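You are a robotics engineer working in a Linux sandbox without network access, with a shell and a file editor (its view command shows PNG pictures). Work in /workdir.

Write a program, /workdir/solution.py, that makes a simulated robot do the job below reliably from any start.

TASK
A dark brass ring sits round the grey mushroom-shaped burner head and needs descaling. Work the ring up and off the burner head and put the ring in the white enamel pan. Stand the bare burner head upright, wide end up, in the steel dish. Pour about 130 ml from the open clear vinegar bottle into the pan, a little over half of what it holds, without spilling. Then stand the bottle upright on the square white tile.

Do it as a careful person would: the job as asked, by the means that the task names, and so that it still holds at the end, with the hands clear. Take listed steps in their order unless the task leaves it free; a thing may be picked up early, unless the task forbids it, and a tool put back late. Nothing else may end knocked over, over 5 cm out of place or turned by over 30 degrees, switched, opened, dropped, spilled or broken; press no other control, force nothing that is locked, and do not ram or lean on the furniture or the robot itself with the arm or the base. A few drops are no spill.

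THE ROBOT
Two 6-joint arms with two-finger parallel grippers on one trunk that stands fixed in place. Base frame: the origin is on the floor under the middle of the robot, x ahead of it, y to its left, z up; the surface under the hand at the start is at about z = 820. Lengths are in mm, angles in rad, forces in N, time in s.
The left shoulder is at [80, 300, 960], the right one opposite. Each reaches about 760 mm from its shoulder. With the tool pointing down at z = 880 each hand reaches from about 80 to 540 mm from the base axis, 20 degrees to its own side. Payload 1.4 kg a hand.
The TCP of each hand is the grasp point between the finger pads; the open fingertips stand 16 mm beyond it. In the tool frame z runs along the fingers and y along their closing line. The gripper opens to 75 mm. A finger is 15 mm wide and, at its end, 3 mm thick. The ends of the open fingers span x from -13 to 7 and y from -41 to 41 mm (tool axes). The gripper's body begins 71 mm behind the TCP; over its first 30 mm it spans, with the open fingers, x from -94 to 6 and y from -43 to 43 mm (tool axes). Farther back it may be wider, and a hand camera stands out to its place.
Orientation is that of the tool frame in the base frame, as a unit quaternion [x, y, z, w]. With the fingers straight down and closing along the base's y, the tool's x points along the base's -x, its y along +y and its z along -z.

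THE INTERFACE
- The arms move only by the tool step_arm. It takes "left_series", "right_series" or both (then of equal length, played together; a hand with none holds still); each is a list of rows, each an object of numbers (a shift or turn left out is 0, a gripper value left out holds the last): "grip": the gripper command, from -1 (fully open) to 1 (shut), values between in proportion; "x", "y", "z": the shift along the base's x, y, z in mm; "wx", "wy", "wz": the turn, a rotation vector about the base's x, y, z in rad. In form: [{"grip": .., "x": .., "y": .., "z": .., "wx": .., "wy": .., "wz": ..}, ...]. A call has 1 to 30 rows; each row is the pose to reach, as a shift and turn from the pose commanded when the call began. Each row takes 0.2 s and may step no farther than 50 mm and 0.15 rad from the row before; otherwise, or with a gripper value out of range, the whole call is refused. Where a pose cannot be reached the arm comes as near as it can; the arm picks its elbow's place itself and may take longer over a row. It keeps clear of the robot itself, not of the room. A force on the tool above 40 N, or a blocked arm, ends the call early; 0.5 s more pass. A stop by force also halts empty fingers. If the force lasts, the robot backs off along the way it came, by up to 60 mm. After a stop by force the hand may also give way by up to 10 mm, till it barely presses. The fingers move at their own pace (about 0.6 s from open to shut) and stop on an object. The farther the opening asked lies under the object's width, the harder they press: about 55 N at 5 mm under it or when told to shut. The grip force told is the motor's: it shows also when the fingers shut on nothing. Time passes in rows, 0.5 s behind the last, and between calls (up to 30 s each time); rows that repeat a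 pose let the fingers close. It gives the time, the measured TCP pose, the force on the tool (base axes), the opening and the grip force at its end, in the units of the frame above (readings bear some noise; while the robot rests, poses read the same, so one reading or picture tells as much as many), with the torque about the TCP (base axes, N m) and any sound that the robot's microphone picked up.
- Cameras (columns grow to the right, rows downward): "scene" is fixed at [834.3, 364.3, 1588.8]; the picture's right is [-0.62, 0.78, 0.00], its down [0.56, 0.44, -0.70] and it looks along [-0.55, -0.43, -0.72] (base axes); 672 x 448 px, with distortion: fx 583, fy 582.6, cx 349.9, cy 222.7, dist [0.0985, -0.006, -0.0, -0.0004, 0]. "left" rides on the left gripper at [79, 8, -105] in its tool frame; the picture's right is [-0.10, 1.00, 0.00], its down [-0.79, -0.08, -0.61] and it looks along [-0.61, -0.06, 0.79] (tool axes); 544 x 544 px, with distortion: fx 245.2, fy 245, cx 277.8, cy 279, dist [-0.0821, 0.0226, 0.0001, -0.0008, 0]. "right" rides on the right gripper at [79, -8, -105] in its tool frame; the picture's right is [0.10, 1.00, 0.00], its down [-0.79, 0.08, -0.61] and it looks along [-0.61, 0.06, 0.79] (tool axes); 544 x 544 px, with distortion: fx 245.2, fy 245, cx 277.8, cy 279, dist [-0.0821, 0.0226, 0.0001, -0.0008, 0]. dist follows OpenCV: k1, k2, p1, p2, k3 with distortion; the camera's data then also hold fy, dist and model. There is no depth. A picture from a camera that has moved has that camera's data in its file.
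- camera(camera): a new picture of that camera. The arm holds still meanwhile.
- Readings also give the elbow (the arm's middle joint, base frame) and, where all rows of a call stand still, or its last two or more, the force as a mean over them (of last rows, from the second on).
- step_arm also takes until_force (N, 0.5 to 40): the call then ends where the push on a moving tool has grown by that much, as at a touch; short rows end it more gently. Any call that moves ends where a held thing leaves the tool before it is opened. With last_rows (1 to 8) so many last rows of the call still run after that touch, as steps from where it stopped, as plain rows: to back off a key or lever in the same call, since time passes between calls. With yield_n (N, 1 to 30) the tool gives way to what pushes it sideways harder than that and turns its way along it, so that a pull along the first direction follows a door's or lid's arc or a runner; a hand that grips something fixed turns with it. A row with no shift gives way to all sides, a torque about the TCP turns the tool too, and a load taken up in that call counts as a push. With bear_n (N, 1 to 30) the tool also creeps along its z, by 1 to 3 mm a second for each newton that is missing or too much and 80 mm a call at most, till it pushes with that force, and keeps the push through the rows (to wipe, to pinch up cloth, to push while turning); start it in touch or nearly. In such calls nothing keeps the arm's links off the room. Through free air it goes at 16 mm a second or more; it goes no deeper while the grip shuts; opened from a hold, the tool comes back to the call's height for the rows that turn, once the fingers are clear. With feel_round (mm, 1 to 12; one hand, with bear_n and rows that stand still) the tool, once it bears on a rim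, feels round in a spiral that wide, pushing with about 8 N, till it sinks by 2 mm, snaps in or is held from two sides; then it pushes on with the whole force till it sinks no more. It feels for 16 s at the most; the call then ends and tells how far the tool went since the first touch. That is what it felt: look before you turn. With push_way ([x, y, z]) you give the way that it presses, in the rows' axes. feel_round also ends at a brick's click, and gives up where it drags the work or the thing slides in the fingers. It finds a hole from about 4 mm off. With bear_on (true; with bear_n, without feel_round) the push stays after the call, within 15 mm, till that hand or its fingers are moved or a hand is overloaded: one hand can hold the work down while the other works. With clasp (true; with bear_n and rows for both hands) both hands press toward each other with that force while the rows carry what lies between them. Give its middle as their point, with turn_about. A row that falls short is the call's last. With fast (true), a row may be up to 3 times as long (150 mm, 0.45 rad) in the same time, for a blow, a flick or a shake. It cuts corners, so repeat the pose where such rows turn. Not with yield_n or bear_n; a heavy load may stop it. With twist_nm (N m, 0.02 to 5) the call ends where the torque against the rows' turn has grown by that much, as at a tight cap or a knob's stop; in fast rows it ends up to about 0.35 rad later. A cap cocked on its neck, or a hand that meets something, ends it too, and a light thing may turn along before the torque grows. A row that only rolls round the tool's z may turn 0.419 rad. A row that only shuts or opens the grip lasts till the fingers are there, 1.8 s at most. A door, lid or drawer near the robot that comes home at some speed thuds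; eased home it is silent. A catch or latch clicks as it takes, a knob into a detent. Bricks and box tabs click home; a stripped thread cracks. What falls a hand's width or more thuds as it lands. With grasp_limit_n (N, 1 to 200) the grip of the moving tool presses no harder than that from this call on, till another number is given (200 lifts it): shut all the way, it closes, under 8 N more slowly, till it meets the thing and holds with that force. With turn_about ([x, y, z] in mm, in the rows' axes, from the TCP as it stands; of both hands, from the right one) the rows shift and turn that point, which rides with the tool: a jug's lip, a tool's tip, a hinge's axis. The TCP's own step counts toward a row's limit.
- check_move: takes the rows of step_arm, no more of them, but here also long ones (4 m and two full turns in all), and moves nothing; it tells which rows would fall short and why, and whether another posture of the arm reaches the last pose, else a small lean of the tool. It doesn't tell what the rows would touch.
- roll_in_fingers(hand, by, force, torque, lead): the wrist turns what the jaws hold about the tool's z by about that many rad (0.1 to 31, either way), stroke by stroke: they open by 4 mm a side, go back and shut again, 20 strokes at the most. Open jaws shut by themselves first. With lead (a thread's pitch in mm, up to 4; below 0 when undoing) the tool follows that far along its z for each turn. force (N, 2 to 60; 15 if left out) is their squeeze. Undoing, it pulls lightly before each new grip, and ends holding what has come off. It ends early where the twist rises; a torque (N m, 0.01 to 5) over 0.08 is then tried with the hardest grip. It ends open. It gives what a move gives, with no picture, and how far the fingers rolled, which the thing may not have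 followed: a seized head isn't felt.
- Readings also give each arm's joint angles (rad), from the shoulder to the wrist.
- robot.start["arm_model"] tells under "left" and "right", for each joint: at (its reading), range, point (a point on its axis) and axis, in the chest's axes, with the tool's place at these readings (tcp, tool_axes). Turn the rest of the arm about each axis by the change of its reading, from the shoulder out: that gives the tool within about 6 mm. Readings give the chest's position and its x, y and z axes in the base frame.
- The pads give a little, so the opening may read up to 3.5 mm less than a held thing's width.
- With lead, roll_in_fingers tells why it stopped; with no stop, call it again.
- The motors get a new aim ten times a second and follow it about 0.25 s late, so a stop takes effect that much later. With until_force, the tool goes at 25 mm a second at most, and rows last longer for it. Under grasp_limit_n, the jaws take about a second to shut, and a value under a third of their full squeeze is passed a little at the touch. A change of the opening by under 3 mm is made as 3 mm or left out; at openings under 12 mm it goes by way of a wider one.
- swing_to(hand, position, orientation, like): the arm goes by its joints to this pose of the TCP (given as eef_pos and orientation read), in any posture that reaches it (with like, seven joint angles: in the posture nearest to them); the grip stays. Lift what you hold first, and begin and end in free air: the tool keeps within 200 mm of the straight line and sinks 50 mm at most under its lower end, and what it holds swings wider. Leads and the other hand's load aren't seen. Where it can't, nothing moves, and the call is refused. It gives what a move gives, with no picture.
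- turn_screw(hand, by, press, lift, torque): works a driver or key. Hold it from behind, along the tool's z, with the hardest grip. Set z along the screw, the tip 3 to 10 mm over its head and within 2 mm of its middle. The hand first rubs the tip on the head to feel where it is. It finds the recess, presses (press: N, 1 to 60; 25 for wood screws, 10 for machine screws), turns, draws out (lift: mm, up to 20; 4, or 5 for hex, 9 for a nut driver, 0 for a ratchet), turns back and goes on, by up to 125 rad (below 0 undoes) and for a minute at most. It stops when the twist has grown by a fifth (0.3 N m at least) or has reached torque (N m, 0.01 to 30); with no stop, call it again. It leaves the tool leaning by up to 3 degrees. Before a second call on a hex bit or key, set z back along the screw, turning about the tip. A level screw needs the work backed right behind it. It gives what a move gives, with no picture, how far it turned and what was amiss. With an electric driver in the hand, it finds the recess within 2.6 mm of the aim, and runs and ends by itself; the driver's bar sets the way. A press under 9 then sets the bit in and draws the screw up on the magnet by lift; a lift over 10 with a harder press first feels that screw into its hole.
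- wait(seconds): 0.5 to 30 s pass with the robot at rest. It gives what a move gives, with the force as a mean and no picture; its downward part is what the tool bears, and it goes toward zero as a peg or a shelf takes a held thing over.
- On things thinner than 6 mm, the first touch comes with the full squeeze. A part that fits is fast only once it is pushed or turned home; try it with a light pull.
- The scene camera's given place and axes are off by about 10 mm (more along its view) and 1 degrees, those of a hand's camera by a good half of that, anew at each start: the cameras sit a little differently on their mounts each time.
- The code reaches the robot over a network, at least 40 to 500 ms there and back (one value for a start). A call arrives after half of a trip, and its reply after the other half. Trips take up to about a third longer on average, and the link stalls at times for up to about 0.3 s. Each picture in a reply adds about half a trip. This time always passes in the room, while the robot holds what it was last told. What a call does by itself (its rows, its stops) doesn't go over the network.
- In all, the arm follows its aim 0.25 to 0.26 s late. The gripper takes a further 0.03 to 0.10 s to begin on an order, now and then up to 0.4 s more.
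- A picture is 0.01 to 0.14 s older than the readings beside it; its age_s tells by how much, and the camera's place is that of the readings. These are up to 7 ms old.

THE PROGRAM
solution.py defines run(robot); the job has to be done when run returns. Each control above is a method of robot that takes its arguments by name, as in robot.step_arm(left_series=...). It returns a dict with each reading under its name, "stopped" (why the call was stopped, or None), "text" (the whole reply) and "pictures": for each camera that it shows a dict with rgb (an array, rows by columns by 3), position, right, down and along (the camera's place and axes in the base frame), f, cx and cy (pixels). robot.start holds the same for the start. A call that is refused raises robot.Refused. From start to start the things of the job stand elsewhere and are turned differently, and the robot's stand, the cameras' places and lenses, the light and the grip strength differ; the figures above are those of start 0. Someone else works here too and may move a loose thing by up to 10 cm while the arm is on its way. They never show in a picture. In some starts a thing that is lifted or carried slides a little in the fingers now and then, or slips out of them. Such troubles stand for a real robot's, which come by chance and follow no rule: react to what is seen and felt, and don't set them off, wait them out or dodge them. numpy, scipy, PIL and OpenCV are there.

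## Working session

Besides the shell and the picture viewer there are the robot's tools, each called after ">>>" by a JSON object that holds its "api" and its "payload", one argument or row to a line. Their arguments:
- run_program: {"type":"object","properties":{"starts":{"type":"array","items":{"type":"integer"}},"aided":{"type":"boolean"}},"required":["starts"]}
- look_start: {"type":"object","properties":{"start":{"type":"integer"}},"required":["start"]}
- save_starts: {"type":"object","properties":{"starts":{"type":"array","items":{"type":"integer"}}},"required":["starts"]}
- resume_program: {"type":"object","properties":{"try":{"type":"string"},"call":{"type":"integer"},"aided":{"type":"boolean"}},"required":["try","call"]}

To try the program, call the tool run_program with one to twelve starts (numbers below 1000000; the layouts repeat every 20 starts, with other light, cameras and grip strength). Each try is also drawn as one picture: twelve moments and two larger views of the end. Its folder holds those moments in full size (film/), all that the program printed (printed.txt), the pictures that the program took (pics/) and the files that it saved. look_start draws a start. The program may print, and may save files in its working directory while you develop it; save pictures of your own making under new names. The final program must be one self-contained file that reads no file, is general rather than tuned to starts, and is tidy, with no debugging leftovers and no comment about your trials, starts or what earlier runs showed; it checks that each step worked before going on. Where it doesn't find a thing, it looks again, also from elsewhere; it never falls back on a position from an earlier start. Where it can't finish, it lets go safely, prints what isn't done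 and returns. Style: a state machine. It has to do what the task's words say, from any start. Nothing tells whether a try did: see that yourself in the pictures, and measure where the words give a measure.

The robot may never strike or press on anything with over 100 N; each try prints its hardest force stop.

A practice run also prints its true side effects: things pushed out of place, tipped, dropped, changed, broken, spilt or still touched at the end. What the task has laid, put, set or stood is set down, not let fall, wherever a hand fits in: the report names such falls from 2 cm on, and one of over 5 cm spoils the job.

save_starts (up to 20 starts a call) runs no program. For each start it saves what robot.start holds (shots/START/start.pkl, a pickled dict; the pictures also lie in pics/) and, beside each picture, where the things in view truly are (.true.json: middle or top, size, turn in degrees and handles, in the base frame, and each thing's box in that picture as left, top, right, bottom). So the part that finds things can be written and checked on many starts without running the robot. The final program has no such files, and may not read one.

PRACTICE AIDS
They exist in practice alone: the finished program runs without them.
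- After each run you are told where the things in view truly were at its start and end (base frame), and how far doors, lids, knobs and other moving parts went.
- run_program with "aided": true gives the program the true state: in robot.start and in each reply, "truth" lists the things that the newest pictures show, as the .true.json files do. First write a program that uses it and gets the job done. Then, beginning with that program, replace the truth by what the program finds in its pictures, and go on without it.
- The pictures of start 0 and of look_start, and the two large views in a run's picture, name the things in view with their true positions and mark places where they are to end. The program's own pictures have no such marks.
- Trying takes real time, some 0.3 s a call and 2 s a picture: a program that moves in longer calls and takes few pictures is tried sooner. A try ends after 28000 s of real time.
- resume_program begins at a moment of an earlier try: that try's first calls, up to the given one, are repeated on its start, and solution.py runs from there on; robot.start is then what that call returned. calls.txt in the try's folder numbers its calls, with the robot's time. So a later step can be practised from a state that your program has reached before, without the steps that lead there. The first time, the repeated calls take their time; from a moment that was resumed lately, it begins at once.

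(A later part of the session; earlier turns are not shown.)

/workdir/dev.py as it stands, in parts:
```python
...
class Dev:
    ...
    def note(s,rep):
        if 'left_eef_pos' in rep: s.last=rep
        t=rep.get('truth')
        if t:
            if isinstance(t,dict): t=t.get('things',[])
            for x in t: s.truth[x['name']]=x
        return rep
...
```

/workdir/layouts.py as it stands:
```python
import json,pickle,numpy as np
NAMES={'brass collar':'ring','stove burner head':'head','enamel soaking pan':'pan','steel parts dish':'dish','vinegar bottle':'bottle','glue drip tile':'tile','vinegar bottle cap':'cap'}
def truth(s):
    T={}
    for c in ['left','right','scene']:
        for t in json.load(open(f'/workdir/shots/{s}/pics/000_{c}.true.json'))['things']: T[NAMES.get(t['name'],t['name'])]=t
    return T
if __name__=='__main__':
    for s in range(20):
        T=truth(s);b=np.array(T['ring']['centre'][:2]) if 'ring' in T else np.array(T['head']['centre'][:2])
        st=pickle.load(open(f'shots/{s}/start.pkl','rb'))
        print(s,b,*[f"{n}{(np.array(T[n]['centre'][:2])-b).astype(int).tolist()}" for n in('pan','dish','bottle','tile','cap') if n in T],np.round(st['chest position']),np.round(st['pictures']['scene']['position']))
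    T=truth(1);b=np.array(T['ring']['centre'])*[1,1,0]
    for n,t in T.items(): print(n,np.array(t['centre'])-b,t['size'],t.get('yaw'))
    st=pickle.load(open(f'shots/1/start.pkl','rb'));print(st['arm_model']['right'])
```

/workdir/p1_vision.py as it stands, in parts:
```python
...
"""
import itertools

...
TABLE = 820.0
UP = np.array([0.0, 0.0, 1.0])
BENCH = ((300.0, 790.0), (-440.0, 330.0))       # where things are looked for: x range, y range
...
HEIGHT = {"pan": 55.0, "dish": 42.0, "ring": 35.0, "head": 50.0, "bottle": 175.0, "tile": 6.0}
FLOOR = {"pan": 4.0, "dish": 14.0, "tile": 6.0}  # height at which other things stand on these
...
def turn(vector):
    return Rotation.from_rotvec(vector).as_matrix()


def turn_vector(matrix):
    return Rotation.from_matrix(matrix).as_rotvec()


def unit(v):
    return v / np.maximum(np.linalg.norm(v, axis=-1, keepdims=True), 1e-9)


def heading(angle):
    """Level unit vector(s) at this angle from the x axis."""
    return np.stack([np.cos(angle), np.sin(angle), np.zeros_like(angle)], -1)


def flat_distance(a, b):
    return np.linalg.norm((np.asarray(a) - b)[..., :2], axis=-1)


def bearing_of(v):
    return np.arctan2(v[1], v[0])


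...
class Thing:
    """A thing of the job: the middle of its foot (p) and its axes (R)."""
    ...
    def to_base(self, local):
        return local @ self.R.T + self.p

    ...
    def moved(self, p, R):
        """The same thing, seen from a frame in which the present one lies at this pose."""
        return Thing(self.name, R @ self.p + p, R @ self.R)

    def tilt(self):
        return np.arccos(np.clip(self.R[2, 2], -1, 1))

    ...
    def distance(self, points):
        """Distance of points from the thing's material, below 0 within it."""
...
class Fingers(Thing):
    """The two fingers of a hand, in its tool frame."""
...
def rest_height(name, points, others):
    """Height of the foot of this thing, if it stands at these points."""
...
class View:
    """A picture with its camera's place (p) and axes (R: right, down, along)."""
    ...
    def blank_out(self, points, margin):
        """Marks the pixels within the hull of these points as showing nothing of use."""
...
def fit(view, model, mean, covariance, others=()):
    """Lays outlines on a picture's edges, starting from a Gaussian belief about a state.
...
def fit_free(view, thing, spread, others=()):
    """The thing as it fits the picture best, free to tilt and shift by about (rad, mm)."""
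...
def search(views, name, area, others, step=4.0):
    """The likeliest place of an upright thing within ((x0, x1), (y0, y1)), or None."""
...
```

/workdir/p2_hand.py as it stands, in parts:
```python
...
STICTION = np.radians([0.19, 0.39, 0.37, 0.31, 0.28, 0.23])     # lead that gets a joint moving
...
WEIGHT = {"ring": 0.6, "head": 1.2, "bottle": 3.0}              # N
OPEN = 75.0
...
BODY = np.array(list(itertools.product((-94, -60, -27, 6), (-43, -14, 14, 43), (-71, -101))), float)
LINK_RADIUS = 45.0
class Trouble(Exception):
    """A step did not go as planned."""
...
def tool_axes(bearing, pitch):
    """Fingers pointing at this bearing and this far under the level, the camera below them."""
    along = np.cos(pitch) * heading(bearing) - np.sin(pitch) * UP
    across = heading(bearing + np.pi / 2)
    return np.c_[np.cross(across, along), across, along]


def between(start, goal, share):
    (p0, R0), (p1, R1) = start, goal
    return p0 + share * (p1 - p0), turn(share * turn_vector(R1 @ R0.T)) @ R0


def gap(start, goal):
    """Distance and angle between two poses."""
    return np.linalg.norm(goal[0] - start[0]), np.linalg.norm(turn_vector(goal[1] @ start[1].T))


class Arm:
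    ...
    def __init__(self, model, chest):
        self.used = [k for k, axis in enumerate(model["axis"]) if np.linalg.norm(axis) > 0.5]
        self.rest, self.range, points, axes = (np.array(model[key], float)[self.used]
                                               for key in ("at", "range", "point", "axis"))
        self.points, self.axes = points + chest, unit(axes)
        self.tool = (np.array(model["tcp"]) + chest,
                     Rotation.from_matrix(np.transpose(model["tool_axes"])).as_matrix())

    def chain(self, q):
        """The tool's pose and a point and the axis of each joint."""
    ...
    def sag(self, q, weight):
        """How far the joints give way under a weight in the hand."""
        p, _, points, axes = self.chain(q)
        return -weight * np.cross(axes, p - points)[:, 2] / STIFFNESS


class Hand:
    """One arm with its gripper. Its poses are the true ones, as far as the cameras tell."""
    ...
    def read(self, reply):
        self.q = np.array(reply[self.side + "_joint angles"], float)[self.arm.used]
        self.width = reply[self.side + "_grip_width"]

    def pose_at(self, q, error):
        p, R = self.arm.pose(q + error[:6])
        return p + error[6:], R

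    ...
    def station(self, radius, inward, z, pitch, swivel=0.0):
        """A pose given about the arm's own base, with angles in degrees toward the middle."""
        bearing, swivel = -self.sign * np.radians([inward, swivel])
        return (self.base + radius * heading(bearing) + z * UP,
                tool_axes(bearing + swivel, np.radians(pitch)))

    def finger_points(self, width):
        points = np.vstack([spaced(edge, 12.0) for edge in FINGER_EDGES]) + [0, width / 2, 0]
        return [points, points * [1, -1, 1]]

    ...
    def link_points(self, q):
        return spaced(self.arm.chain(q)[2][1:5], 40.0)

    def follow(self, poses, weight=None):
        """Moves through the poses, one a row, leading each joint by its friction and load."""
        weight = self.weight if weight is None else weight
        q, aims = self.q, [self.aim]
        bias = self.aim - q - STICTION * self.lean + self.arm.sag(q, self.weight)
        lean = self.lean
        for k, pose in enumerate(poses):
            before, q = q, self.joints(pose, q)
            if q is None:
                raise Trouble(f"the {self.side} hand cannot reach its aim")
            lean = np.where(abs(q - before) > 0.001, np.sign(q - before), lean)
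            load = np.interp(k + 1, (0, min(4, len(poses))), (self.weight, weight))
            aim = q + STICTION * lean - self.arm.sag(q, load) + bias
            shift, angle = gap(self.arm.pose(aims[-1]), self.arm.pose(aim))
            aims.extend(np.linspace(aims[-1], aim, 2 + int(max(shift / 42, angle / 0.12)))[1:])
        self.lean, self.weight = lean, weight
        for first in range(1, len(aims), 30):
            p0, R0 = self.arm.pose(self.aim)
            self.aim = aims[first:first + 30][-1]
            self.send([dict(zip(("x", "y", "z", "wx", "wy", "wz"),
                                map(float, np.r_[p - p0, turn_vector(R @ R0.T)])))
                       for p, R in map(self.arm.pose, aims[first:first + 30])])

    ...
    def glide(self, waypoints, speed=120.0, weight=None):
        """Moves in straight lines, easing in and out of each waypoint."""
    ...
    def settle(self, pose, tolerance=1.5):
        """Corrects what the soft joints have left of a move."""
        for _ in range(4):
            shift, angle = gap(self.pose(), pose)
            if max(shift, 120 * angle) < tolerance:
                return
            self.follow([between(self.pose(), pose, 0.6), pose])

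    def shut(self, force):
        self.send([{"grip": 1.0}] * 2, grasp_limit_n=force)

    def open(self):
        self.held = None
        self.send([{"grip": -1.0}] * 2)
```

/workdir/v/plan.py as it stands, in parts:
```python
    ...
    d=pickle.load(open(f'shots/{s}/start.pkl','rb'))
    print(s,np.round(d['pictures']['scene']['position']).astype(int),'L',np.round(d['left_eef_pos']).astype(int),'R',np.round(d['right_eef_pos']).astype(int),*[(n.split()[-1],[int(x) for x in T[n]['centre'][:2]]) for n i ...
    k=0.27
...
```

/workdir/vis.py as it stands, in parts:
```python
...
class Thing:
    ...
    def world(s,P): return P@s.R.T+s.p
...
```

```bash
cd /workdir; python - <<'E'
s=open('p2_hand.py').read()
s=s.replace('''        self.points, self.axes = points + chest, unit(axes)
''','''        self.points, self.axes = points + chest, unit(axes)
        upper, fore = unit(np.diff(self.points[1:4], axis=0))
        self.range[2, 0] = self.rest[2] - np.arccos(upper @ fore) + 0.22    # keep the elbow bent
''')
s=s.replace('''    def follow(self, poses, weight=None):
        """Moves through the poses, one a row, leading each joint by its friction and load."""
        weight = self.weight if weight is None else weight
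        q, aims = self.q, [self.aim]
        bias = self.aim - q - STICTION * self.lean + self.arm.sag(q, self.weight)
        lean = self.lean
''','''    def follow(self, poses, weight=None, trimmed=False):
        """Moves through the poses, one a row, leading each joint by its friction and load.

        A trimmed move also keeps whatever further lead the joints have at its start.
        """
        weight = self.weight if weight is None else weight
        q, lean, aims = self.q, self.lean, [self.aim]
        bias = trimmed * (self.aim - q - STICTION * lean + self.arm.sag(q, self.weight))
''')
s=s.replace("self.follow([between(self.pose(), pose, 0.6), pose])","self.follow([between(self.pose(), pose, 0.6), pose], trimmed=True)")
open('p2_hand.py','w').write(s)
E
cat > p3_world.py <<'E'


# ----------------------------------------------------------------------------------- world

NAMES = ("pan", "ring", "head", "tile", "dish", "bottle")
SLOTS = {"left": slice(0, 9), "right": slice(9, 18), "scene": slice(18, 24),
         **{name: slice(24 + 3 * k, 27 + 3 * k) for k, name in enumerate(NAMES)}}
HAND_SPREAD = np.r_[np.radians([0.7, 0.5, 0.5, 1.5, 1.5, 1.5]), 2.0, 2.0, 3.0]
HAND_DRIFT = np.r_[np.radians([0.03, 0.05, 0.05, 0.15, 0.15, 0.15]), 0.6, 0.6, 0.6]
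SCENE_SPREAD = np.r_[np.radians([1.0, 1.0, 1.0]), 12.0, 12.0, 12.0]
THING_DRIFT = np.array([0.6, 0.6, 0.005])
SURE = {"pan": 0.55, "ring": 0.38, "head": 0.3, "tile": 0.55, "dish": 0.4, "bottle": 0.25}
CUBE = np.array(list(itertools.product((-1.0, 1.0), repeat=3)))


class World:
    """One Gaussian belief about the errors of hands and cameras and the places of the things."""

    def __init__(self, robot):
        self.robot = robot
        self.hands = {side: Hand(robot, side) for side in ("left", "right")}
        self.mean = np.zeros(24 + 3 * len(NAMES))
        self.covariance = np.diag(np.r_[HAND_SPREAD, HAND_SPREAD, SCENE_SPREAD,
                                        np.ones(3 * len(NAMES))] ** 2)
        self.heights = {}       # foot height of each thing that has been found
        self.doubted = set()    # things that are no longer seen where they were
        self.views = {}         # the last view of each camera
        self.mounts = {side: [] for side in self.hands}
        self.given_mount = {}
        for side in self.hands:
            view = View(side, robot.start["pictures"][side])
            R = Rotation.from_quat(robot.start[side + "_orientation"]).as_matrix()
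            self.given_mount[side] = ((view.p - robot.start[side + "_eef_pos"]) @ R, R.T @ view.R)
            self.find_mount(view)

    def other(self, hand):
        return self.hands["left" if hand.side == "right" else "right"]

    def thing(self, name, state=None):
        x, y, yaw = (self.mean if state is None else state)[SLOTS[name]]
        return Thing(name, (x, y, self.heights[name]), turn(yaw * UP) if name == "tile" else None)

    def things(self, state=None, doubted=True):
        return [self.thing(name, state) for name in self.heights
                if doubted or name not in self.doubted]

    def knows(self, name):
        return name in self.heights and name not in self.doubted

    def put(self, thing, spread):
        slot = SLOTS[thing.name]
        self.mean[slot] = *thing.p[:2], bearing_of(thing.R[:, 0])
        self.covariance[slot, :] = self.covariance[:, slot] = 0
        self.covariance[slot, slot] = np.diag([spread ** 2, spread ** 2, 0.01])
        self.heights[thing.name] = float(rest_height(thing.name, thing.p, self.things()))
        self.doubted.discard(thing.name)

    def remove(self, name):
        del self.heights[name]
        self.doubted.discard(name)

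    def find_mount(self, view):
        """Tells from the outline of the fingers how a hand's camera truly sits."""
        hand, (p, R) = self.hands[view.camera], self.given_mount[view.camera]
        fingers = Fingers(hand.width)

        def model(x):
            return (p + x[3:], R @ turn(x[:3])), [fingers]

        spread = np.array([0.006, 0.006, 0.006, 5.0, 3.0, 5.0])
        self.mounts[hand.side].append(fit(view, model, np.zeros(6), np.diag(spread ** 2))[0])
        hand.mount = model(np.median(self.mounts[hand.side], 0))[0]

    def picture(self, camera):
        """A new view, with the robot's own parts blanked out."""
        picture = self.robot.camera(camera=camera)["pictures"][camera]
        view, slot = View(camera, picture), SLOTS[camera]
        if camera == "scene":
            p0, R0 = view.p, view.R
            view.placed = lambda x: (p0 + x[slot][3:], R0 @ turn(x[slot][:3]))
        else:
            owner = self.hands[camera]
            if not owner.held and len(self.mounts[camera]) < 3:
                self.find_mount(View(camera, picture))
            q, mount = owner.q, owner.mount

            def placed(x):
                p, R = owner.pose_at(q, x[slot])
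                return p + R @ mount[0], R @ mount[1]

            view.placed = placed
        view.p, view.R = view.placed(self.mean)
        for hand in self.hands.values():
            p, R = hand.pose()
            for part in (*hand.finger_points(hand.width), BODY):
                view.blank_out(part @ R.T + p, 4)
            if hand.side != camera:
                joints = np.vstack([hand.arm.chain(hand.q)[2][1:5], p + R @ (-44, 0, -120)])
                for ends in zip(joints, joints[1:]):
                    view.blank_out(np.vstack([end + 32 * CUBE for end in ends]), 4)
                view.blank_out(p + (hand.mount[0] + 18 * CUBE) @ R.T, 4)
            if hand.held:
                view.blockers.append(hand.held.moved(p, R))
        self.views[camera] = view
        return view

    def absorb(self, views):
        """The belief after these views; the stored one stays as it is."""
        drift = np.r_[HAND_DRIFT, HAND_DRIFT, 0.02 * SCENE_SPREAD, np.tile(THING_DRIFT, len(NAMES))]
        mean, covariance = self.mean, self.covariance + np.diag(drift ** 2)
        if self.things(doubted=False):
            for view in views:
                mean, covariance = fit(view, lambda x: (view.placed(x), self.things(x, False)),
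                                       mean, covariance)
        return mean, covariance

    def evidence(self, name, views, state):
        """Mean support for a thing in the views, and how many whole outlines they show of it."""
        things = self.things(state, False)
        marks = []
        for view in views:
            view.p, view.R = view.placed(state)
            marks.append(view.support(self.thing(name, state), things))
        support, share = np.array(marks).T
        return support @ share / max(share.sum(), 1e-6), share.sum()

    def look(self, cameras, sought=NAMES):
        """Takes pictures, checks the known things in them and searches for missing ones."""
        views = [self.picture(camera) for camera in cameras]
        belief = self.absorb(views)
        evidence = {t.name: self.evidence(t.name, views, belief[0]) for t in self.things(None, False)}
        gone = {name for name, (support, seen) in evidence.items()
                if seen > 0.3 and support < SURE[name]}
        if gone:
            self.doubted |= gone
            belief = self.absorb(views)
        in_hand = [hand.held.name for hand in self.hands.values() if hand.held]
        for name in sought:
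            if not self.knows(name) and name not in in_hand:
                belief = self.seek(name, views, belief)
        self.mean, self.covariance = belief
        for side, hand in self.hands.items():
            hand.error = self.mean[SLOTS[side]].copy()
        for view in views:
            view.p, view.R = view.placed(self.mean)

    def seek(self, name, views, belief):
        """Searches near a thing's last place, then everywhere. Returns the belief after that."""
        areas = [BENCH]
        if name in self.heights:
            areas.insert(0, [(c - 140, c + 140) for c in self.thing(name).p[:2]])
        elif name == "head" and self.knows("ring"):
            areas.insert(0, [(c - 28, c + 28) for c in self.thing("ring", belief[0]).p[:2]])
        for area in areas:
            for view in views:
                view.p, view.R = view.placed(belief[0])
            found = search(views, name, area, self.things(belief[0], False))
            if found is None:
                continue
            before = copy.deepcopy((self.mean, self.covariance, self.heights, self.doubted))
            self.put(found, 15.0 if len(self.heights) < 2 else 6.0)
            self.heights[name] = found.p[2]
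            trial = self.absorb(views)
            support, seen = self.evidence(name, views, trial[0])
            if seen > 0.25 * len(views) and support > SURE[name] + 0.03:
                return trial
            self.mean, self.covariance, self.heights, self.doubted = before
        return belief

    def check_hold(self, hand):
        """Measures in the hand's last view how the held thing lies in the fingers."""
        view, (p, R) = self.views[hand.side], hand.pose()
        thing = fit_free(view, hand.held.moved(p, R), (0.06, 4.0))
        if view.support(thing)[0] > SURE[thing.name]:
            hand.held = thing.moved(-p @ R, R.T)


# -------------------------------------------------------------------------------- planning

# How each thing is taken: height of the grip over its foot, how far beyond the TCP that point
# lies, pitches of the hand in degrees (the preferred one first), squeeze, and lift.
Grasp = collections.namedtuple("Grasp", "height beyond pitches force lift")
GRASPS = {"ring": Grasp(26.0, 7.0, (50, 55, 45, 40, 35), 25.0, 75.0),
          "head": Grasp(42.0, 4.0, (50, 55, 60, 45, 40, 35), 25.0, 70.0),
          "bottle": Grasp(85.0, -2.0, (20, 15, 10), 200.0, 60.0)}
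SWIVELS = np.radians([0, -10, 10, -20, 20, -30, 30, -40, 40, -50, 50])
ROOM = 18.0             # clearance that is thought ample


def planned_hold(name, pitch):
    """The thing in the tool frame as it should lie after a grasp at this pitch."""
    grasp, R = GRASPS[name], tool_axes(0.0, np.radians(pitch))
    return Thing(name, R.T @ (-grasp.height * UP) + [0, 0, grasp.beyond], R.T)


def holding_pose(held, foot, bearing, tip=np.zeros(3)):
    """The tool's pose that stands the held thing at foot, then tips it about there."""
    axis = held.R[:, 2]
    ahead = unit(UP - axis[2] * axis)
    R = turn(tip) @ turn(bearing * UP) @ np.array([ahead, np.cross(axis, ahead), axis])
    return foot - R @ held.p, R


def shifted(pose, back=0.0, up=0.0):
    """The pose moved level against the way the fingers point, and up."""
    p, R = pose
    return p - back * heading(bearing_of(R[:, 2])) + up * UP, R


def within_reach(hand, pose):
    """The pose, with the fingers raised toward the level as far as is needed to reach it."""
    p, R = pose
    for angle in np.radians(np.arange(0, 16, 3)):
        eased = p, turn(-angle * heading(bearing_of(R[:, 2]) + np.pi / 2)) @ R
        if hand.joints(shifted(eased, back=-6.0)) is not None:
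            return eased
    return pose


class Planner:
    """Chooses poses and ways that keep a hand clear of the things and of the other arm."""

    def __init__(self, world):
        self.world = world

    def room(self, hand, poses, width=OPEN, held=None, ignored=()):
        """The clearance at each of the poses; far below 0 from the first one out of reach on."""
        other = self.world.other(hand)
        other_points, other_radii = self.solid(other, other.balls(other.width, other.held),
                                               other.pose(), other.q)
        things = [thing for thing in self.world.things() if thing.name not in ignored]
        balls, q = hand.balls(width, held), hand.q
        rooms = np.full(len(poses), -1000.0)
        for k, pose in enumerate(poses):
            q = hand.joints(pose, q)
            if q is None:
                break
            points, radii = self.solid(hand, balls, pose, q)
            distances = [points[:, 2] - TABLE, (cdist(points, other_points) - other_radii).min(1) - 15,
                         *(thing.distance(points) for thing in things)]
            rooms[k] = (np.min(distances, 0) - radii).min()
        return rooms

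    @staticmethod
    def solid(hand, balls, pose, q):
        links = hand.link_points(q)
        return (np.vstack([balls[0] @ pose[1].T + pose[0], links]),
                np.r_[balls[1], np.full(len(links), LINK_RADIUS)])

    def best(self, options):
        """Of (cost, function that gives the clearance, result): the best merit and result."""
        best = -np.inf, None
        for cost, room, result in sorted(options, key=lambda option: option[0]):
            if ROOM - cost <= best[0]:
                break
            best = max(best, (min(room(), ROOM) - cost, result), key=lambda pair: pair[0])
        return best

    def pick(self, hand, name, pitch):
        """Merit and bearing of the best way to take a thing at this pitch."""
        held, foot = planned_hold(name, pitch), self.world.thing(name).p

        def room(bearing):
            pose = holding_pose(held, foot, bearing)
            poses = [shifted(pose, back, up) for back, up in
                     ((STANDOFF[name], 10), (STANDOFF[name] / 2, 5), (-8, 0), (0, 25))]
            ignored = (name, "head") if name == "ring" else (name,)
            return self.room(hand, poses, ignored=ignored).min()

        bearings = hand.bearing(foot) + SWIVELS
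        return self.best((6 * abs(swivel), functools.partial(room, bearing), bearing)
                         for swivel, bearing in zip(SWIVELS, bearings))

    def place(self, hand, held, target):
        """Merit, and offset, bearing and tip, of the best way to stand a thing on its target."""
        foot = self.world.thing(target).p + FLOOR[target] * UP
        toward = hand.bearing(foot)

        def room(offset, bearing, tip):
            pose = holding_pose(held, foot + offset, bearing, tip)
            poses = [shifted(pose, -4), *([shifted(pose, 70)] if held.name == "bottle" else [])]
            return self.room(hand, poses, ignored=(held.name,)).min()

        options = []
        for swivel, nearer, angle in itertools.product(
                SWIVELS, (0, 8) if target == "tile" else (0, 10, 20),
                np.radians((0, 4, 8) if held.name == "ring" else (0,))):
            way = (-nearer * heading(toward), toward + swivel,
                   -angle * heading(toward + swivel + np.pi / 2))
            options.append((6 * abs(swivel) + 0.15 * nearer + 30 * angle,
                            functools.partial(room, *way), way))
        return self.best(options)

    def grasp(self, name, target):
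        """The hand, pitch and bearing that serve best to take a thing and set it down again."""
        best = -np.inf, None
        usual = "left" if self.world.thing(target).p[1] > 0 else "right"
        for (rank, pitch), hand in itertools.product(enumerate(GRASPS[name].pitches),
                                                     self.world.hands.values()):
            cost = 0.4 * rank + (hand.side != usual)
            merit, bearing = self.pick(hand, name, pitch)
            if merit - cost > best[0]:
                merit = min(merit, self.place(hand, planned_hold(name, pitch), target)[0])
                best = max(best, (merit - cost, (hand, pitch, bearing)), key=lambda pair: pair[0])
        if best[0] < -15:
            raise Trouble(f"no hand can bring the {name} to the {target}")
        return best[1]

    def route(self, hand, goal, ignored=()):
        """Waypoints from where the hand is to the goal."""
        start = hand.pose()
        options = [[goal]]
        for rise, pull in itertools.product((0, 35, 70, 110, 150), (0, 70, 140, 210)):
            level = max(start[0][2], goal[0][2]) + rise
            middle = between(start, goal, 0.5)
            over = [shifted(pose, back, level - pose[0][2])
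                    for pose, back in ((start, 0), (middle, pull), (goal, 0))]
            options.append([over[1], goal])
            options.append([over[0], over[1], over[2], goal] if pull else [over[0], over[2], goal])
        options.sort(key=lambda way: sum(gap(a, b)[0] + 30 for a, b in zip([start] + way, way)))
        best = -np.inf, None
        for way in options:
            way = [within_reach(hand, pose) for pose in way[:-1]] + [goal]
            poses = [between(a, b, share) for a, b in zip([start] + way, way)
                     for share in np.linspace(0, 1, 2 + int(gap(a, b)[0] / 20))]
            rooms = self.room(hand, poses, hand.width, hand.held, ignored)
            points = np.array([p for p, _ in poses])
            needed = np.minimum(*(rooms[end] - 2 + 0.2 * np.linalg.norm(points - points[end], axis=1)
                                  for end in (0, -1)))
            merit = (rooms - np.minimum(needed, ROOM)).min() if rooms[-1] > -1000 else -np.inf
            best = max(best, (merit, way), key=lambda pair: pair[0])
            if merit >= 0:
                break
        if best[0] < -10:
            raise Trouble(f"the {hand.side} hand has no free way")
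        return best[1]
E
sed -i 's/^import itertools/import collections\nimport copy\nimport functools\nimport itertools/' p1_vision.py
python - <<'E'
s=open('/workdir/p3_world.py').read()
s=s.replace('"height beyond pitches force lift")','"height beyond pitches standoff force lift")').replace("STANDOFF[name]","standoff")
s=s.replace("(50, 55, 45, 40, 35), 25.0","(50, 55, 45, 40, 35), 55.0, 25.0").replace("45, 40, 35), 25.0, 70.0","45, 40, 35), 45.0, 25.0, 70.0").replace("(20, 15, 10), 200.0","(20, 15, 10), 65.0, 200.0")
s=s.replace("self.world.thing(name).p\n\n        def room(bearing)","self.world.thing(name).p\n        standoff = GRASPS[name].standoff\n\n        def room(bearing)")
s=s.replace("(the preferred one first), squeeze, and lift.","(the preferred one first), distance from which the hand\n# moves in, squeeze, and lift.")
open('/workdir/p3_world.py','w').write(s)
E
cat > p4_job.py <<'E'


# ------------------------------------------------------------------------------------- job

STEPS = (("ring", "pan"), ("head", "dish"), ("bottle", "tile"))
GRIP_WIDTH = {"ring": 67.5, "head": 46.5, "bottle": 61.0}
LOOKOUTS = ((320, 15, 1060, 55, 12), (400, 28, 1070, 45, 0), (420, 0, 1060, 48, 5),
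            (330, 30, 1080, 50, 25))
CAMERAS = ("scene", "left", "right")


class Job:
    """The state machine. Each state is a method that returns the next one."""

    def __init__(self, robot):
        self.robot = robot
        self.world = World(robot)
        self.planner = Planner(self.world)
        self.hand = self.name = self.target = self.pitch = self.bearing = None
        self.poured = False

    def run(self):
        state = self.begin
        while state:
            state = state()

    def look(self, hand):
        self.world.look(("scene", self.world.other(hand).side, hand.side))
        if hand.held:
            self.world.check_hold(hand)

    def travel(self, hand, goal, ignored=()):
        hand.glide(self.planner.route(hand, goal, ignored), 90.0 if hand.held else 130.0)

    def park(self, hand, lookout=0):
        goal = hand.station(*LOOKOUTS[lookout])
        if gap(hand.pose(), goal)[0] > 30:
            self.travel(hand, goal)

    def begin(self):
        for hand in self.world.hands.values():
            hand.glide([shifted(hand.pose(), up=70), hand.station(*LOOKOUTS[0])], 130.0)
        self.world.look(("scene",), ("pan", "ring"))
        return self.survey

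    def survey(self):
        for lookout in range(len(LOOKOUTS)):
            for hand in self.world.hands.values():
                self.park(hand, lookout)
            self.world.look(CAMERAS)
            if all(map(self.world.knows, NAMES)):
                break
        return self.choose

    def stands_in(self, name, target):
        return flat_distance(self.world.thing(name).p, self.world.thing(target).p) < 40

    def choose(self):
        for self.name, self.target in STEPS:
            if not self.stands_in(self.name, self.target):
                return self.approach
        return None

    def grasp_pose(self):
        return holding_pose(planned_hold(self.name, self.pitch), self.world.thing(self.name).p,
                            self.bearing)

    def approach(self):
        self.hand, self.pitch, self.bearing = self.planner.grasp(self.name, self.target)
        standoff = GRASPS[self.name].standoff
        self.travel(self.hand, within_reach(self.hand, shifted(self.grasp_pose(), standoff + 10, 60)))
        self.look(self.hand)
        self.travel(self.hand, shifted(self.grasp_pose(), standoff, 10))
        self.look(self.hand)
        return self.take

    def take(self):
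        hand, grasp = self.hand, GRASPS[self.name]
        pose = self.grasp_pose()
        hand.settle(shifted(pose, grasp.standoff, 10))
        hand.glide([pose], 40.0)
        hand.settle(pose)
        hand.shut(grasp.force)
        hand.held = planned_hold(self.name, self.pitch)
        self.world.remove(self.name)
        return self.lift

    def lift(self):
        hand = self.hand
        pose = hand.pose()
        hand.glide([within_reach(hand, shifted(pose, up=GRASPS[self.name].lift))], 35.0, WEIGHT[self.name])
        self.look(hand)
        return self.pour if self.name == "bottle" and not self.poured else self.carry

    def pour(self):
        return self.carry

    def place_pose(self, way):
        offset, bearing, tip = way
        foot = self.world.thing(self.target).p + FLOOR[self.target] * UP + offset
        return holding_pose(self.hand.held, foot, bearing, tip)

    def carry(self):
        hand = self.hand
        self.way = self.planner.place(hand, hand.held, self.target)[1]
        up = HEIGHT[self.target] - FLOOR[self.target] + 22
        self.travel(hand, within_reach(hand, shifted(self.place_pose(self.way), up=up)))
        self.look(hand)
        return self.set_down

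    def set_down(self):
        hand = self.hand
        pose = self.place_pose(self.way)
        hand.glide([shifted(pose, up=12)], 40.0)
        hand.settle(shifted(pose, up=10))
        hand.glide([shifted(pose, up=-4)], 20.0, 0.0)
        thing = hand.held.moved(*hand.pose())
        hand.open()
        self.world.put(thing, 4.0)
        if self.name == "bottle":
            hand.glide([shifted(hand.pose(), 70, 10)], 40.0)
        else:
            hand.glide([within_reach(hand, shifted(hand.pose(), 10, 65))], 40.0)
        self.look(hand)
        self.park(hand)
        return self.choose


def run(robot):
    Job(robot).run()
E
cat > build.sh <<'E'
#!/bin/sh
cd /workdir; cat p1_vision.py p2_hand.py p3_world.py p4_job.py > core.py; python -c "import core"
E
chmod +x build.sh; ./build.sh
cat > t_plan.py <<'E'
"""offline planner test with true positions"""
import pickle,time,sys,core
from core import *
from layouts import truth
class Rob:
    class Refused(Exception):pass
    def __init__(s,n): s.start=pickle.load(open(f'shots/{n}/start.pkl','rb'))
World.find_mount=lambda s,v:None
def follow(s,poses,weight=None,trimmed=False):
    for p in poses:
        q=s.joints(p)
        if q is None: raise Trouble('reach')
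        s.q=q
Hand.follow=follow
Hand.shut=lambda s,f:setattr(s,'width',60)
def op(s): s.held=None;s.width=75
Hand.open=op
World.look=lambda *a:None
World.check_hold=lambda *a:None
def wrap(cls,n,f):
    o=getattr(cls,n)
    def g(*a,**k):
        r=o(*a,**k);f(a,r);return r
    setattr(cls,n,g)
out=[]
wrap(Planner,'grasp',lambda a,r:out.append('| %s %s p%d sw%d m%.0f/%.0f'%(a[1],r[0].side[0],r[1],round(np.degrees(r[2]-r[0].bearing(a[0].world.thing(a[1]).p))),a[0].pick(r[0],a[1],r[1])[0],a[0].place(r[0],planned_hold(a[1],r[1]),a[2])[0])))
wrap(Planner,'route',lambda a,r:out.append(str(len(r))))
if __name__=='__main__':
  for n in range(20):
    T=truth(n);j=Job(Rob(n));out.clear();t0=time.time()
    for k in NAMES:
        if k in T:j.world.put(Thing(k,np.r_[T[k]['centre'][:2],820]),1)
        else: print('no',k);j.world.put(Thing(k,np.r_[T['ring']['centre'][:2],820]+{'tile':[-40,-230,0],'dish':[0,200,0],'head':[0,0,0]}[k]),1)
    try:j.run()
    except Trouble as e:out.append('TROUBLE %s'%e)
    print(n,*out,'%.1fs'%(time.time()-t0))
E
python t_plan.py
```

```text
0 | ring l p50 sw20 m12/16 1 1 1 1 | head l p50 sw20 m16/18 1 1 1 1 | bottle r p20 sw0 m18/18 1 1 1 1 1.8s
1 | ring l p50 sw20 m12/16 1 1 1 1 | head l p50 sw20 m16/18 1 1 1 1 | bottle r p20 sw0 m18/18 1 1 1 1 2.2s
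2 | ring l p50 sw20 m12/16 1 1 1 1 | head l p50 sw20 m16/18 1 1 1 1 | bottle r p20 sw0 m18/18 1 1 1 1 2.3s
3 | ring r p35 sw0 m7/4 1 1 1 2 | head r p50 sw-10 m17/18 1 1 1 1 | bottle r p20 sw0 m18/18 1 1 1 1 6.2s
4 | ring l p40 sw10 m14/4 1 1 1 1 | head l p50 sw20 m16/18 1 1 1 1 | bottle r p20 sw0 m18/18 1 1 1 1 6.2s
5 | ring l p40 sw10 m14/4 1 1 1 1 | head l p50 sw20 m16/18 1 1 1 1 | bottle r p20 sw0 m18/18 1 1 1 1 5.5s
6 | ring l p50 sw10 m13/16 1 1 1 1 | head l p50 sw20 m16/18 1 1 1 1 | bottle r p20 sw0 m18/18 1 1 1 1 1.3s
7 TROUBLE reach 0.0s
8 | ring r p45 sw0 m15/8 1 1 1 1 | head l p50 sw20 m16/18 1 1 1 1 | bottle r p20 sw0 m18/18 1 1 1 1 5.4s
9 | ring r p45 sw10 m14/11 1 1 1 1 | head r p55 sw0 m18/18 1 1 1 1 | bottle r p20 sw0 m18/18 1 1 1 1 3.5s
10 | ring l p50 sw20 m12/16 1 1 1 1 | head l p50 sw20 m16/18 1 1 1 1 | bottle r p20 sw0 m18/18 1 1 1 2 2.2s
11 | ring r p50 sw-10 m13/16 1 1 1 1 | head l p50 sw30 m15/18 1 1 1 1 | bottle r p20 sw0 m18/17 1 1 1 2 1.7s
12 | ring r p50 sw-10 m13/16 1 1 1 1 | head l p50 sw30 m15/18 1 1 1 1 | bottle r p20 sw0 m18/16 1 1 1 1 1.8s
13 | ring r p45 sw0 m15/8 1 1 1 2 | head l p50 sw20 m16/18 1 1 1 1 | bottle r p20 sw0 m18/18 1 1 1 1 5.5s
14 TROUBLE reach 0.0s
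15 | ring r p50 sw0 m14/15 1 1 1 1 | head r p50 sw0 m18/18 1 1 1 1 | bottle r p20 sw0 m18/18 1 1 1 1 2.0s
16 | ring l p50 sw20 m12/16 1 1 1 1 | head l p50 sw20 m16/18 1 1 1 1 | bottle r p20 sw0 m18/18 1 1 1 1 2.2s
17 TROUBLE reach 0.0s
18 | ring r p45 sw0 m15/11 1 1 1 1 | head r p50 sw0 m18/18 1 1 1 1 | bottle r p20 sw0 m18/18 1 1 1 1 4.5s
19 TROUBLE reach 0.0s
```

```bash
cd /workdir; python - <<'E'
import pickle,numpy as np
for n in range(20):
    st=pickle.load(open(f'shots/{n}/start.pkl','rb'));print(n,st['left_eef_pos'],st['left_orientation'],st['right_eef_pos'],st['right_orientation'])
s=open('/workdir/p3_world.py').read()
s=s.replace('''            way = (-nearer * heading(toward), toward + swivel,
''','''            way = (RADIUS[held.name] * np.sin(angle) * UP - nearer * heading(toward), toward + swivel,
''').replace("np.radians((0, 4, 8) if","np.radians((0, 5, 10) if")
open('/workdir/p3_world.py','w').write(s)
E
```

```text
0 [397.8, 303.0, 885.2] [-0.001, 1.0, 0.003, 0.002] [398.0, -302.0, 884.2] [0.0, 1.0, -0.002, 0.002]
1 [393.8, 299.6, 890.9] [0.005, 1.0, 0.004, -0.007] [398.2, -303.0, 884.5] [0.0, 1.0, -0.004, 0.002]
2 [397.1, 299.8, 885.6] [0.001, 1.0, -0.004, 0.001] [398.3, -299.6, 884.4] [-0.004, 1.0, -0.003, 0.003]
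3 [396.9, 297.3, 886.1] [0.004, 1.0, -0.003, 0.001] [397.6, -301.1, 884.6] [0.0, 1.0, 0.003, 0.002]
4 [393.8, 299.6, 889.4] [0.007, 1.0, 0.005, -0.008] [398.1, -301.6, 884.6] [-0.001, 1.0, 0.0, 0.002]
5 [394.2, 302.5, 891.9] [0.0, 1.0, 0.002, -0.005] [397.9, -303.4, 883.2] [0.001, 1.0, -0.004, 0.002]
6 [397.0, 299.9, 885.2] [0.003, 1.0, 0.001, 0.0] [397.6, -301.1, 884.4] [0.001, 1.0, 0.003, 0.001]
7 [497.5, 298.4, 860.8] [0.005, 1.0, 0.002, 0.001] [396.2, -299.7, 884.3] [-0.005, 1.0, -0.003, -0.003]
8 [305.0, 301.0, 885.3] [0.003, 1.0, 0.004, -0.001] [397.8, -299.7, 884.1] [-0.004, 1.0, -0.003, 0.001]
9 [306.3, 300.5, 885.6] [0.0, 1.0, -0.003, 0.003] [399.2, -300.7, 884.6] [0.0, 1.0, 0.003, 0.004]
10 [397.6, 298.5, 885.0] [0.005, 1.0, 0.0, 0.0] [397.9, -302.0, 884.3] [0.0, 1.0, -0.001, 0.002]
11 [397.7, 301.4, 884.5] [0.0, 1.0, -0.002, 0.001] [396.3, -302.0, 884.3] [-0.001, 1.0, -0.001, -0.002]
12 [395.1, 299.8, 888.9] [0.004, 1.0, 0.004, -0.003] [397.4, -299.5, 884.4] [-0.004, 1.0, -0.004, 0.001]
13 [306.6, 302.5, 884.9] [0.0, 1.0, 0.004, 0.002] [397.6, -300.4, 884.5] [0.001, 1.0, 0.004, 0.001]
14 [496.9, 297.5, 858.6] [0.004, 1.0, -0.003, 0.001] [398.3, -300.7, 884.5] [0.0, 1.0, 0.004, 0.002]
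15 [387.7, 224.0, 884.7] [0.0, 1.0, 0.004, 0.002] [393.9, -302.5, 884.4] [-0.001, 1.0, -0.003, -0.007]
16 [397.6, 298.8, 884.8] [0.002, 1.0, -0.003, 0.001] [396.4, -302.4, 884.5] [0.0, 1.0, -0.003, -0.001]
17 [498.2, 301.0, 872.1] [0.001, 1.0, -0.003, 0.005] [394.2, -300.7, 884.6] [-0.001, 1.0, 0.003, -0.006]
18 [302.5, 300.3, 887.1] [0.005, 1.0, 0.004, -0.007] [396.8, -299.4, 884.4] [-0.001, 1.0, 0.003, 0.0]
19 [498.6, 301.9, 878.9] [0.002, 1.0, 0.004, 0.007] [397.7, -300.0, 885.1] [-0.004, 1.0, -0.004, 0.002]
```

```bash
cd /workdir; python - <<'E'
s=open('/workdir/p3_world.py').read()
s=s.replace('''def shifted(pose''','''def facing(R):
    """The bearing of a hand whose fingers point ahead or down."""
    return bearing_of(R[:, 2] - R[:, 0])


def shifted(pose''').replace("heading(bearing_of(R[:, 2]))","heading(facing(R))").replace("heading(bearing_of(R[:, 2]) + np.pi / 2)","heading(facing(R) + np.pi / 2)").replace("np.arange(0, 16, 3)","np.arange(0, 19, 3)")
open('/workdir/p3_world.py','w').write(s)
s=open('/workdir/p4_job.py').read()
s=s.replace("hand.glide([shifted(hand.pose(), up=70), hand.station(*LOOKOUTS[0])], 130.0)","hand.glide([within_reach(hand, shifted(hand.pose(), up=80)), hand.station(*LOOKOUTS[0])])")
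open('/workdir/p4_job.py','w').write(s)
E
./build.sh; python t_plan.py
cat > devwrap.py <<'E'
"""dev wrapper: records all calls, logs estimates against truth (aided), prints a short log"""
import sys,pickle,time,traceback,numpy as np,cv2
import core
TN={'brass collar':'ring','stove burner head':'head','enamel soaking pan':'pan','steel parts dish':'dish','vinegar bottle':'bottle','glue drip tile':'tile'}
np.set_printoptions(precision=1,suppress=True,linewidth=200)
class Rec:
    def __init__(s,robot):
        s._r=robot;s.start=robot.start;s.Refused=robot.Refused;s.calls=[];s.truth={};s.clock=0;s.note(robot.start);s.lines=[];s.extra=[];s.npic=0
    def note(s,rep):
        for t in rep.get('truth') or []:
            if t['name'] in TN:s.truth[TN[t['name']]]=t
        s.clock=rep.get('clock',s.clock)
    def log(s,*a): s.lines.append('[%d %.0fs] '%(len(s.calls),s.clock)+' '.join(map(str,a)))
    def __getattr__(s,n):
        f=getattr(s._r,n)
        def g(**k):
            rep=f(**k);s.note(rep)
            s.calls.append((n,k,rep))
            if rep.get('stopped'):s.log('STOPPED',rep['stopped'])
            snd=[l for l in rep.get('text','').split('\n') if 'sound' in l]
            if snd:s.log('SOUND',snd)
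            return rep
        return g
def wrap(cls,n,f):
    o=getattr(cls,n);o=getattr(o,'orig',o)
    def g(*a,**k):
        r=o(*a,**k);f(a,r);return r
    g.orig=o;g.__name__=n;setattr(cls,n,g)
def foot(t): return np.array([*t['centre'][:2],t['foot_top_z'][0]])
def instrument(R):
    def looked(a,r):
        w=a[0];views=[w.views[c] for c in a[1]];o=[]
        for t in w.things():
            e=''
            if t.name in R.truth:e='%+.0f%+.0f'%tuple((t.p-foot(R.truth[t.name]))[:2])
            th=w.things(None,False)
            o.append('%s%s %s %s'%(t.name,'?'*(t.name in w.doubted),e,'/'.join('%.0f:%.0f'%(100*s,10*h) if h>.1 else '-' for s,h in (v.support(t,th) for v in views))))
        R.log('look',''.join(c[0] for c in a[1]),' | '.join(o))
    wrap(core.World,'look',looked)
    def held(a,r):
        w,h=a;t=h.held.moved(*h.pose());tr=R.truth.get(t.name)
        c=t.to_base(core.HEIGHT[t.name]/2*core.UP)
        R.log('hold',t.name,'w',h.width,'p',h.held.p,'axis',np.degrees(np.arctan2(-h.held.R[2,2],-h.held.R[0,2])).round(1),np.degrees(h.held.R[1,2]).round(1),'tilt %.1f'%np.degrees(t.tilt()),'sup %.2f'%w.views[h.side].support(t)[0],*(('err',c-tr['centre'],'true tilt',tr['tilt']) if tr else ()))
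    wrap(core.World,'check_hold',held)
    wrap(core.Planner,'grasp',lambda a,r:R.log('grasp',a[1],r[0].side,r[1],'sw',round(np.degrees(r[2]-r[0].bearing(a[0].world.thing(a[1]).p)))))
    def glided(a,r):
        h,g=a[0],a[1][-1];p,Q=h.pose();R.log('  glide',h.side[0],len(a[1]),g[0],'err',p-g[0],np.degrees(core.turn_vector(Q@g[1].T)))
    wrap(core.Hand,'glide',glided)
    def settled(a,r):
        h,g=a[0],a[1];p,Q=h.pose();R.log('  settle',h.side[0],'err',p-g[0],np.degrees(core.turn_vector(Q@g[1].T)))
    wrap(core.Hand,'settle',settled)
    wrap(core.Hand,'shut',lambda a,r:R.log('  shut',a[0].width))
def drive(robot,job=None):
    R=Rec(robot);instrument(R);t0=time.process_time();J=job or core.Job
    for n in [n for n in getattr(J,'STATES',()) ]:pass
    try:
        j=J(R);j.R=R;j.run()
    except Exception: R.log('EXC',traceback.format_exc());print(traceback.format_exc()[-600:])
    R.log('cpu %.0f'%(time.process_time()-t0))
    open('log.txt','w').write('\n'.join(R.lines)+'\n')
    pickle.dump((R.start,R.calls,R.extra),open('rec.pkl','wb'))
E
cat > solution.py <<'E'
import sys; sys.path.insert(0,'/workdir')
import devwrap
def run(robot): devwrap.drive(robot)
E
```

```text
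0 | ring l p50 sw20 m12/16 1 1 1 1 | head l p50 sw20 m16/18 1 1 1 1 | bottle r p20 sw0 m18/18 1 1 1 1 1.8s
1 | ring l p50 sw20 m12/16 1 1 1 1 | head l p50 sw20 m16/18 1 1 1 1 | bottle r p20 sw0 m18/18 1 1 1 1 2.1s
2 | ring l p50 sw20 m12/16 1 1 1 1 | head l p50 sw20 m16/18 1 1 1 1 | bottle r p20 sw0 m18/18 1 1 1 1 2.2s
3 | ring r p35 sw0 m7/4 1 1 1 2 | head r p50 sw-10 m17/18 1 1 1 1 | bottle r p20 sw0 m18/18 1 1 1 1 5.9s
4 | ring l p50 sw10 m13/6 1 1 1 1 | head l p50 sw20 m16/18 1 1 1 1 | bottle r p20 sw0 m18/18 1 1 1 1 5.7s
5 | ring l p50 sw10 m13/6 1 1 1 1 | head l p50 sw20 m16/18 1 1 1 1 | bottle r p20 sw0 m18/18 1 1 1 1 5.5s
6 | ring l p50 sw10 m13/16 1 1 1 1 | head l p50 sw20 m16/18 1 1 1 1 | bottle r p20 sw0 m18/18 1 1 1 1 1.3s
7 | ring r p50 sw-10 m13/16 1 1 1 1 | head r p50 sw-10 m17/18 1 1 1 1 | bottle r p20 sw0 m18/17 1 1 1 2 1.7s
8 | ring r p45 sw0 m15/8 1 1 1 1 | head l p50 sw20 m16/18 1 1 1 1 | bottle r p20 sw0 m18/18 1 1 1 1 5.2s
9 | ring r p50 sw0 m12/10 1 1 1 1 | head r p55 sw0 m18/18 1 1 1 1 | bottle r p20 sw0 m18/18 1 1 1 1 3.4s
10 | ring l p50 sw20 m12/16 1 1 1 1 | head l p50 sw20 m16/18 1 1 1 1 | bottle r p20 sw0 m18/18 1 1 1 2 2.0s
11 | ring r p50 sw-10 m13/16 1 1 1 1 | head l p50 sw30 m15/18 1 1 1 1 | bottle r p20 sw0 m18/17 1 1 1 2 1.6s
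12 | ring r p50 sw-10 m13/16 1 1 1 1 | head l p50 sw30 m15/18 1 1 1 1 | bottle r p20 sw0 m18/16 1 1 1 1 1.7s
13 | ring r p45 sw0 m15/8 1 1 1 2 | head l p50 sw20 m16/18 1 1 1 1 | bottle r p20 sw0 m18/18 1 1 1 1 5.1s
14 | ring r p50 sw0 m14/15 1 1 1 1 | head r p50 sw-10 m17/18 1 1 1 1 | bottle r p20 sw0 m18/18 1 1 1 1 1.6s
15 | ring r p50 sw0 m14/15 1 1 1 1 | head r p50 sw0 m18/18 1 1 1 1 | bottle r p20 sw0 m18/18 1 1 1 1 1.9s
16 | ring l p50 sw20 m12/16 1 1 1 1 | head l p50 sw20 m16/18 1 1 1 1 | bottle r p20 sw0 m18/18 1 1 1 1 2.0s
17 | ring r p50 sw0 m14/15 1 1 1 1 | head l p50 sw30 m15/18 1 1 1 1 | bottle r p20 sw0 m18/18 1 1 1 1 1.8s
18 | ring r p50 sw0 m14/10 1 1 1 1 | head r p50 sw0 m18/18 1 1 1 1 | bottle r p20 sw0 m18/18 1 1 1 1 4.4s
19 | ring r p50 sw-10 m13/16 1 1 1 2 | head r p50 sw-10 m17/17 1 1 1 1 | bottle r p20 sw0 m18/16 1 1 1 2 1.8s
```

>>> {"api": "run_program", "payload": {
  "starts": [1],
  "aided": true
}}

```text
start 1: the program ran to its end; ended at 145 s after 100 calls; force stops 0; side effects: none; picture: runs/005_start1/film.png
truly, at the start (base frame, mm): brass collar middle [500.0, 0.0, 837.0], turned -90.0 degrees; enamel soaking pan middle [630.0, 10.0, 848.0], turned -90.0 degrees; stove burner head middle [500.0, 0.0, 845.0], turned -90.0 degrees; steel parts dish middle [564.0, 201.0, 841.0], turned 173.0 degrees; vinegar bottle middle [571.0, -153.0, 907.0], turned 160.0 degrees; glue drip tile middle [453.0, -113.0, 823.0], turned 99.0 degrees; vinegar bottle cap middle [560.0, -250.0, 827.0], turned -90.0 degrees; vice jaw middle [418.0, 480.0, 890.0], slid to 0.0 (shut 0.0, open 80.0); vice screw bar middle [343.0, 480.0, 866.0], turned to 0.0 degrees (shut 0.0, open 200.0); half-inch spanner middle [742.0,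 170.0, 823.0], turned 1.0 degrees; three-eighths spanner middle [742.0, 120.0, 823.0], turned -6.0 degrees; pressure lantern middle [790.0, -350.0, 1052.0], turned -90.0 degrees; plywood work stand middle [800.0, -369.0, 852.0], turned -84.0 degrees; lantern bail middle [820.0, -392.0, 1003.0], turned to -0.0 degrees (shut 0.0, open 160.0)
truly, at the end (base frame, mm): brass collar middle [630.0, 13.0, 841.0], turned -103.0 degrees; enamel soaking pan middle [630.0, 10.0, 848.0], turned -90.0 degrees; stove burner head middle [565.0, 200.0, 859.0], turned -88.0 degrees; steel parts dish middle [564.0, 201.0, 841.0], turned 173.0 degrees; vinegar bottle middle [452.0, -112.0, 913.0], turned 169.0 degrees; glue drip tile middle [453.0, -113.0, 823.0], turned 99.0 degrees; vinegar bottle cap middle [560.0, -250.0, 827.0], turned -90.0 degrees; vice jaw middle [418.0, 480.0, 890.0], slid to 0.0 (shut 0.0, open 80.0); vice screw bar middle [343.0, 480.0, 866.0], turned to 0.0 degrees (shut 0.0, open 200.0); filler cap middle [713.0, -353.0, 968.0], turned -90.0 degrees; looped generator tube middle [780.0, -354.0, 1069.0], turned -90.0 degrees
truly, parts that move: vice jaw slides from 0 (shut) to 80 (open) mm: 0 at the start, 0 to 0 on the way, 0 at the end; vice screw bar turns from 0 (shut) to 200 (open) degrees: 0 at the start, 0 to 0 on the way, 0 at the end; lantern bail turns from 0 (shut) to 160 (open) degrees: -0 at the start, -0 to -0 on the way, -0 at the end; generator jam nut turns from 0 (shut) to 1440 (open) degrees: 0 at the start, 0 to 0 on the way, 0 at the end; left mantle holder turns from 0 (shut) to 8 (open) degrees: 0 at the start, 0 to 0 on the way, 0 at the end
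```

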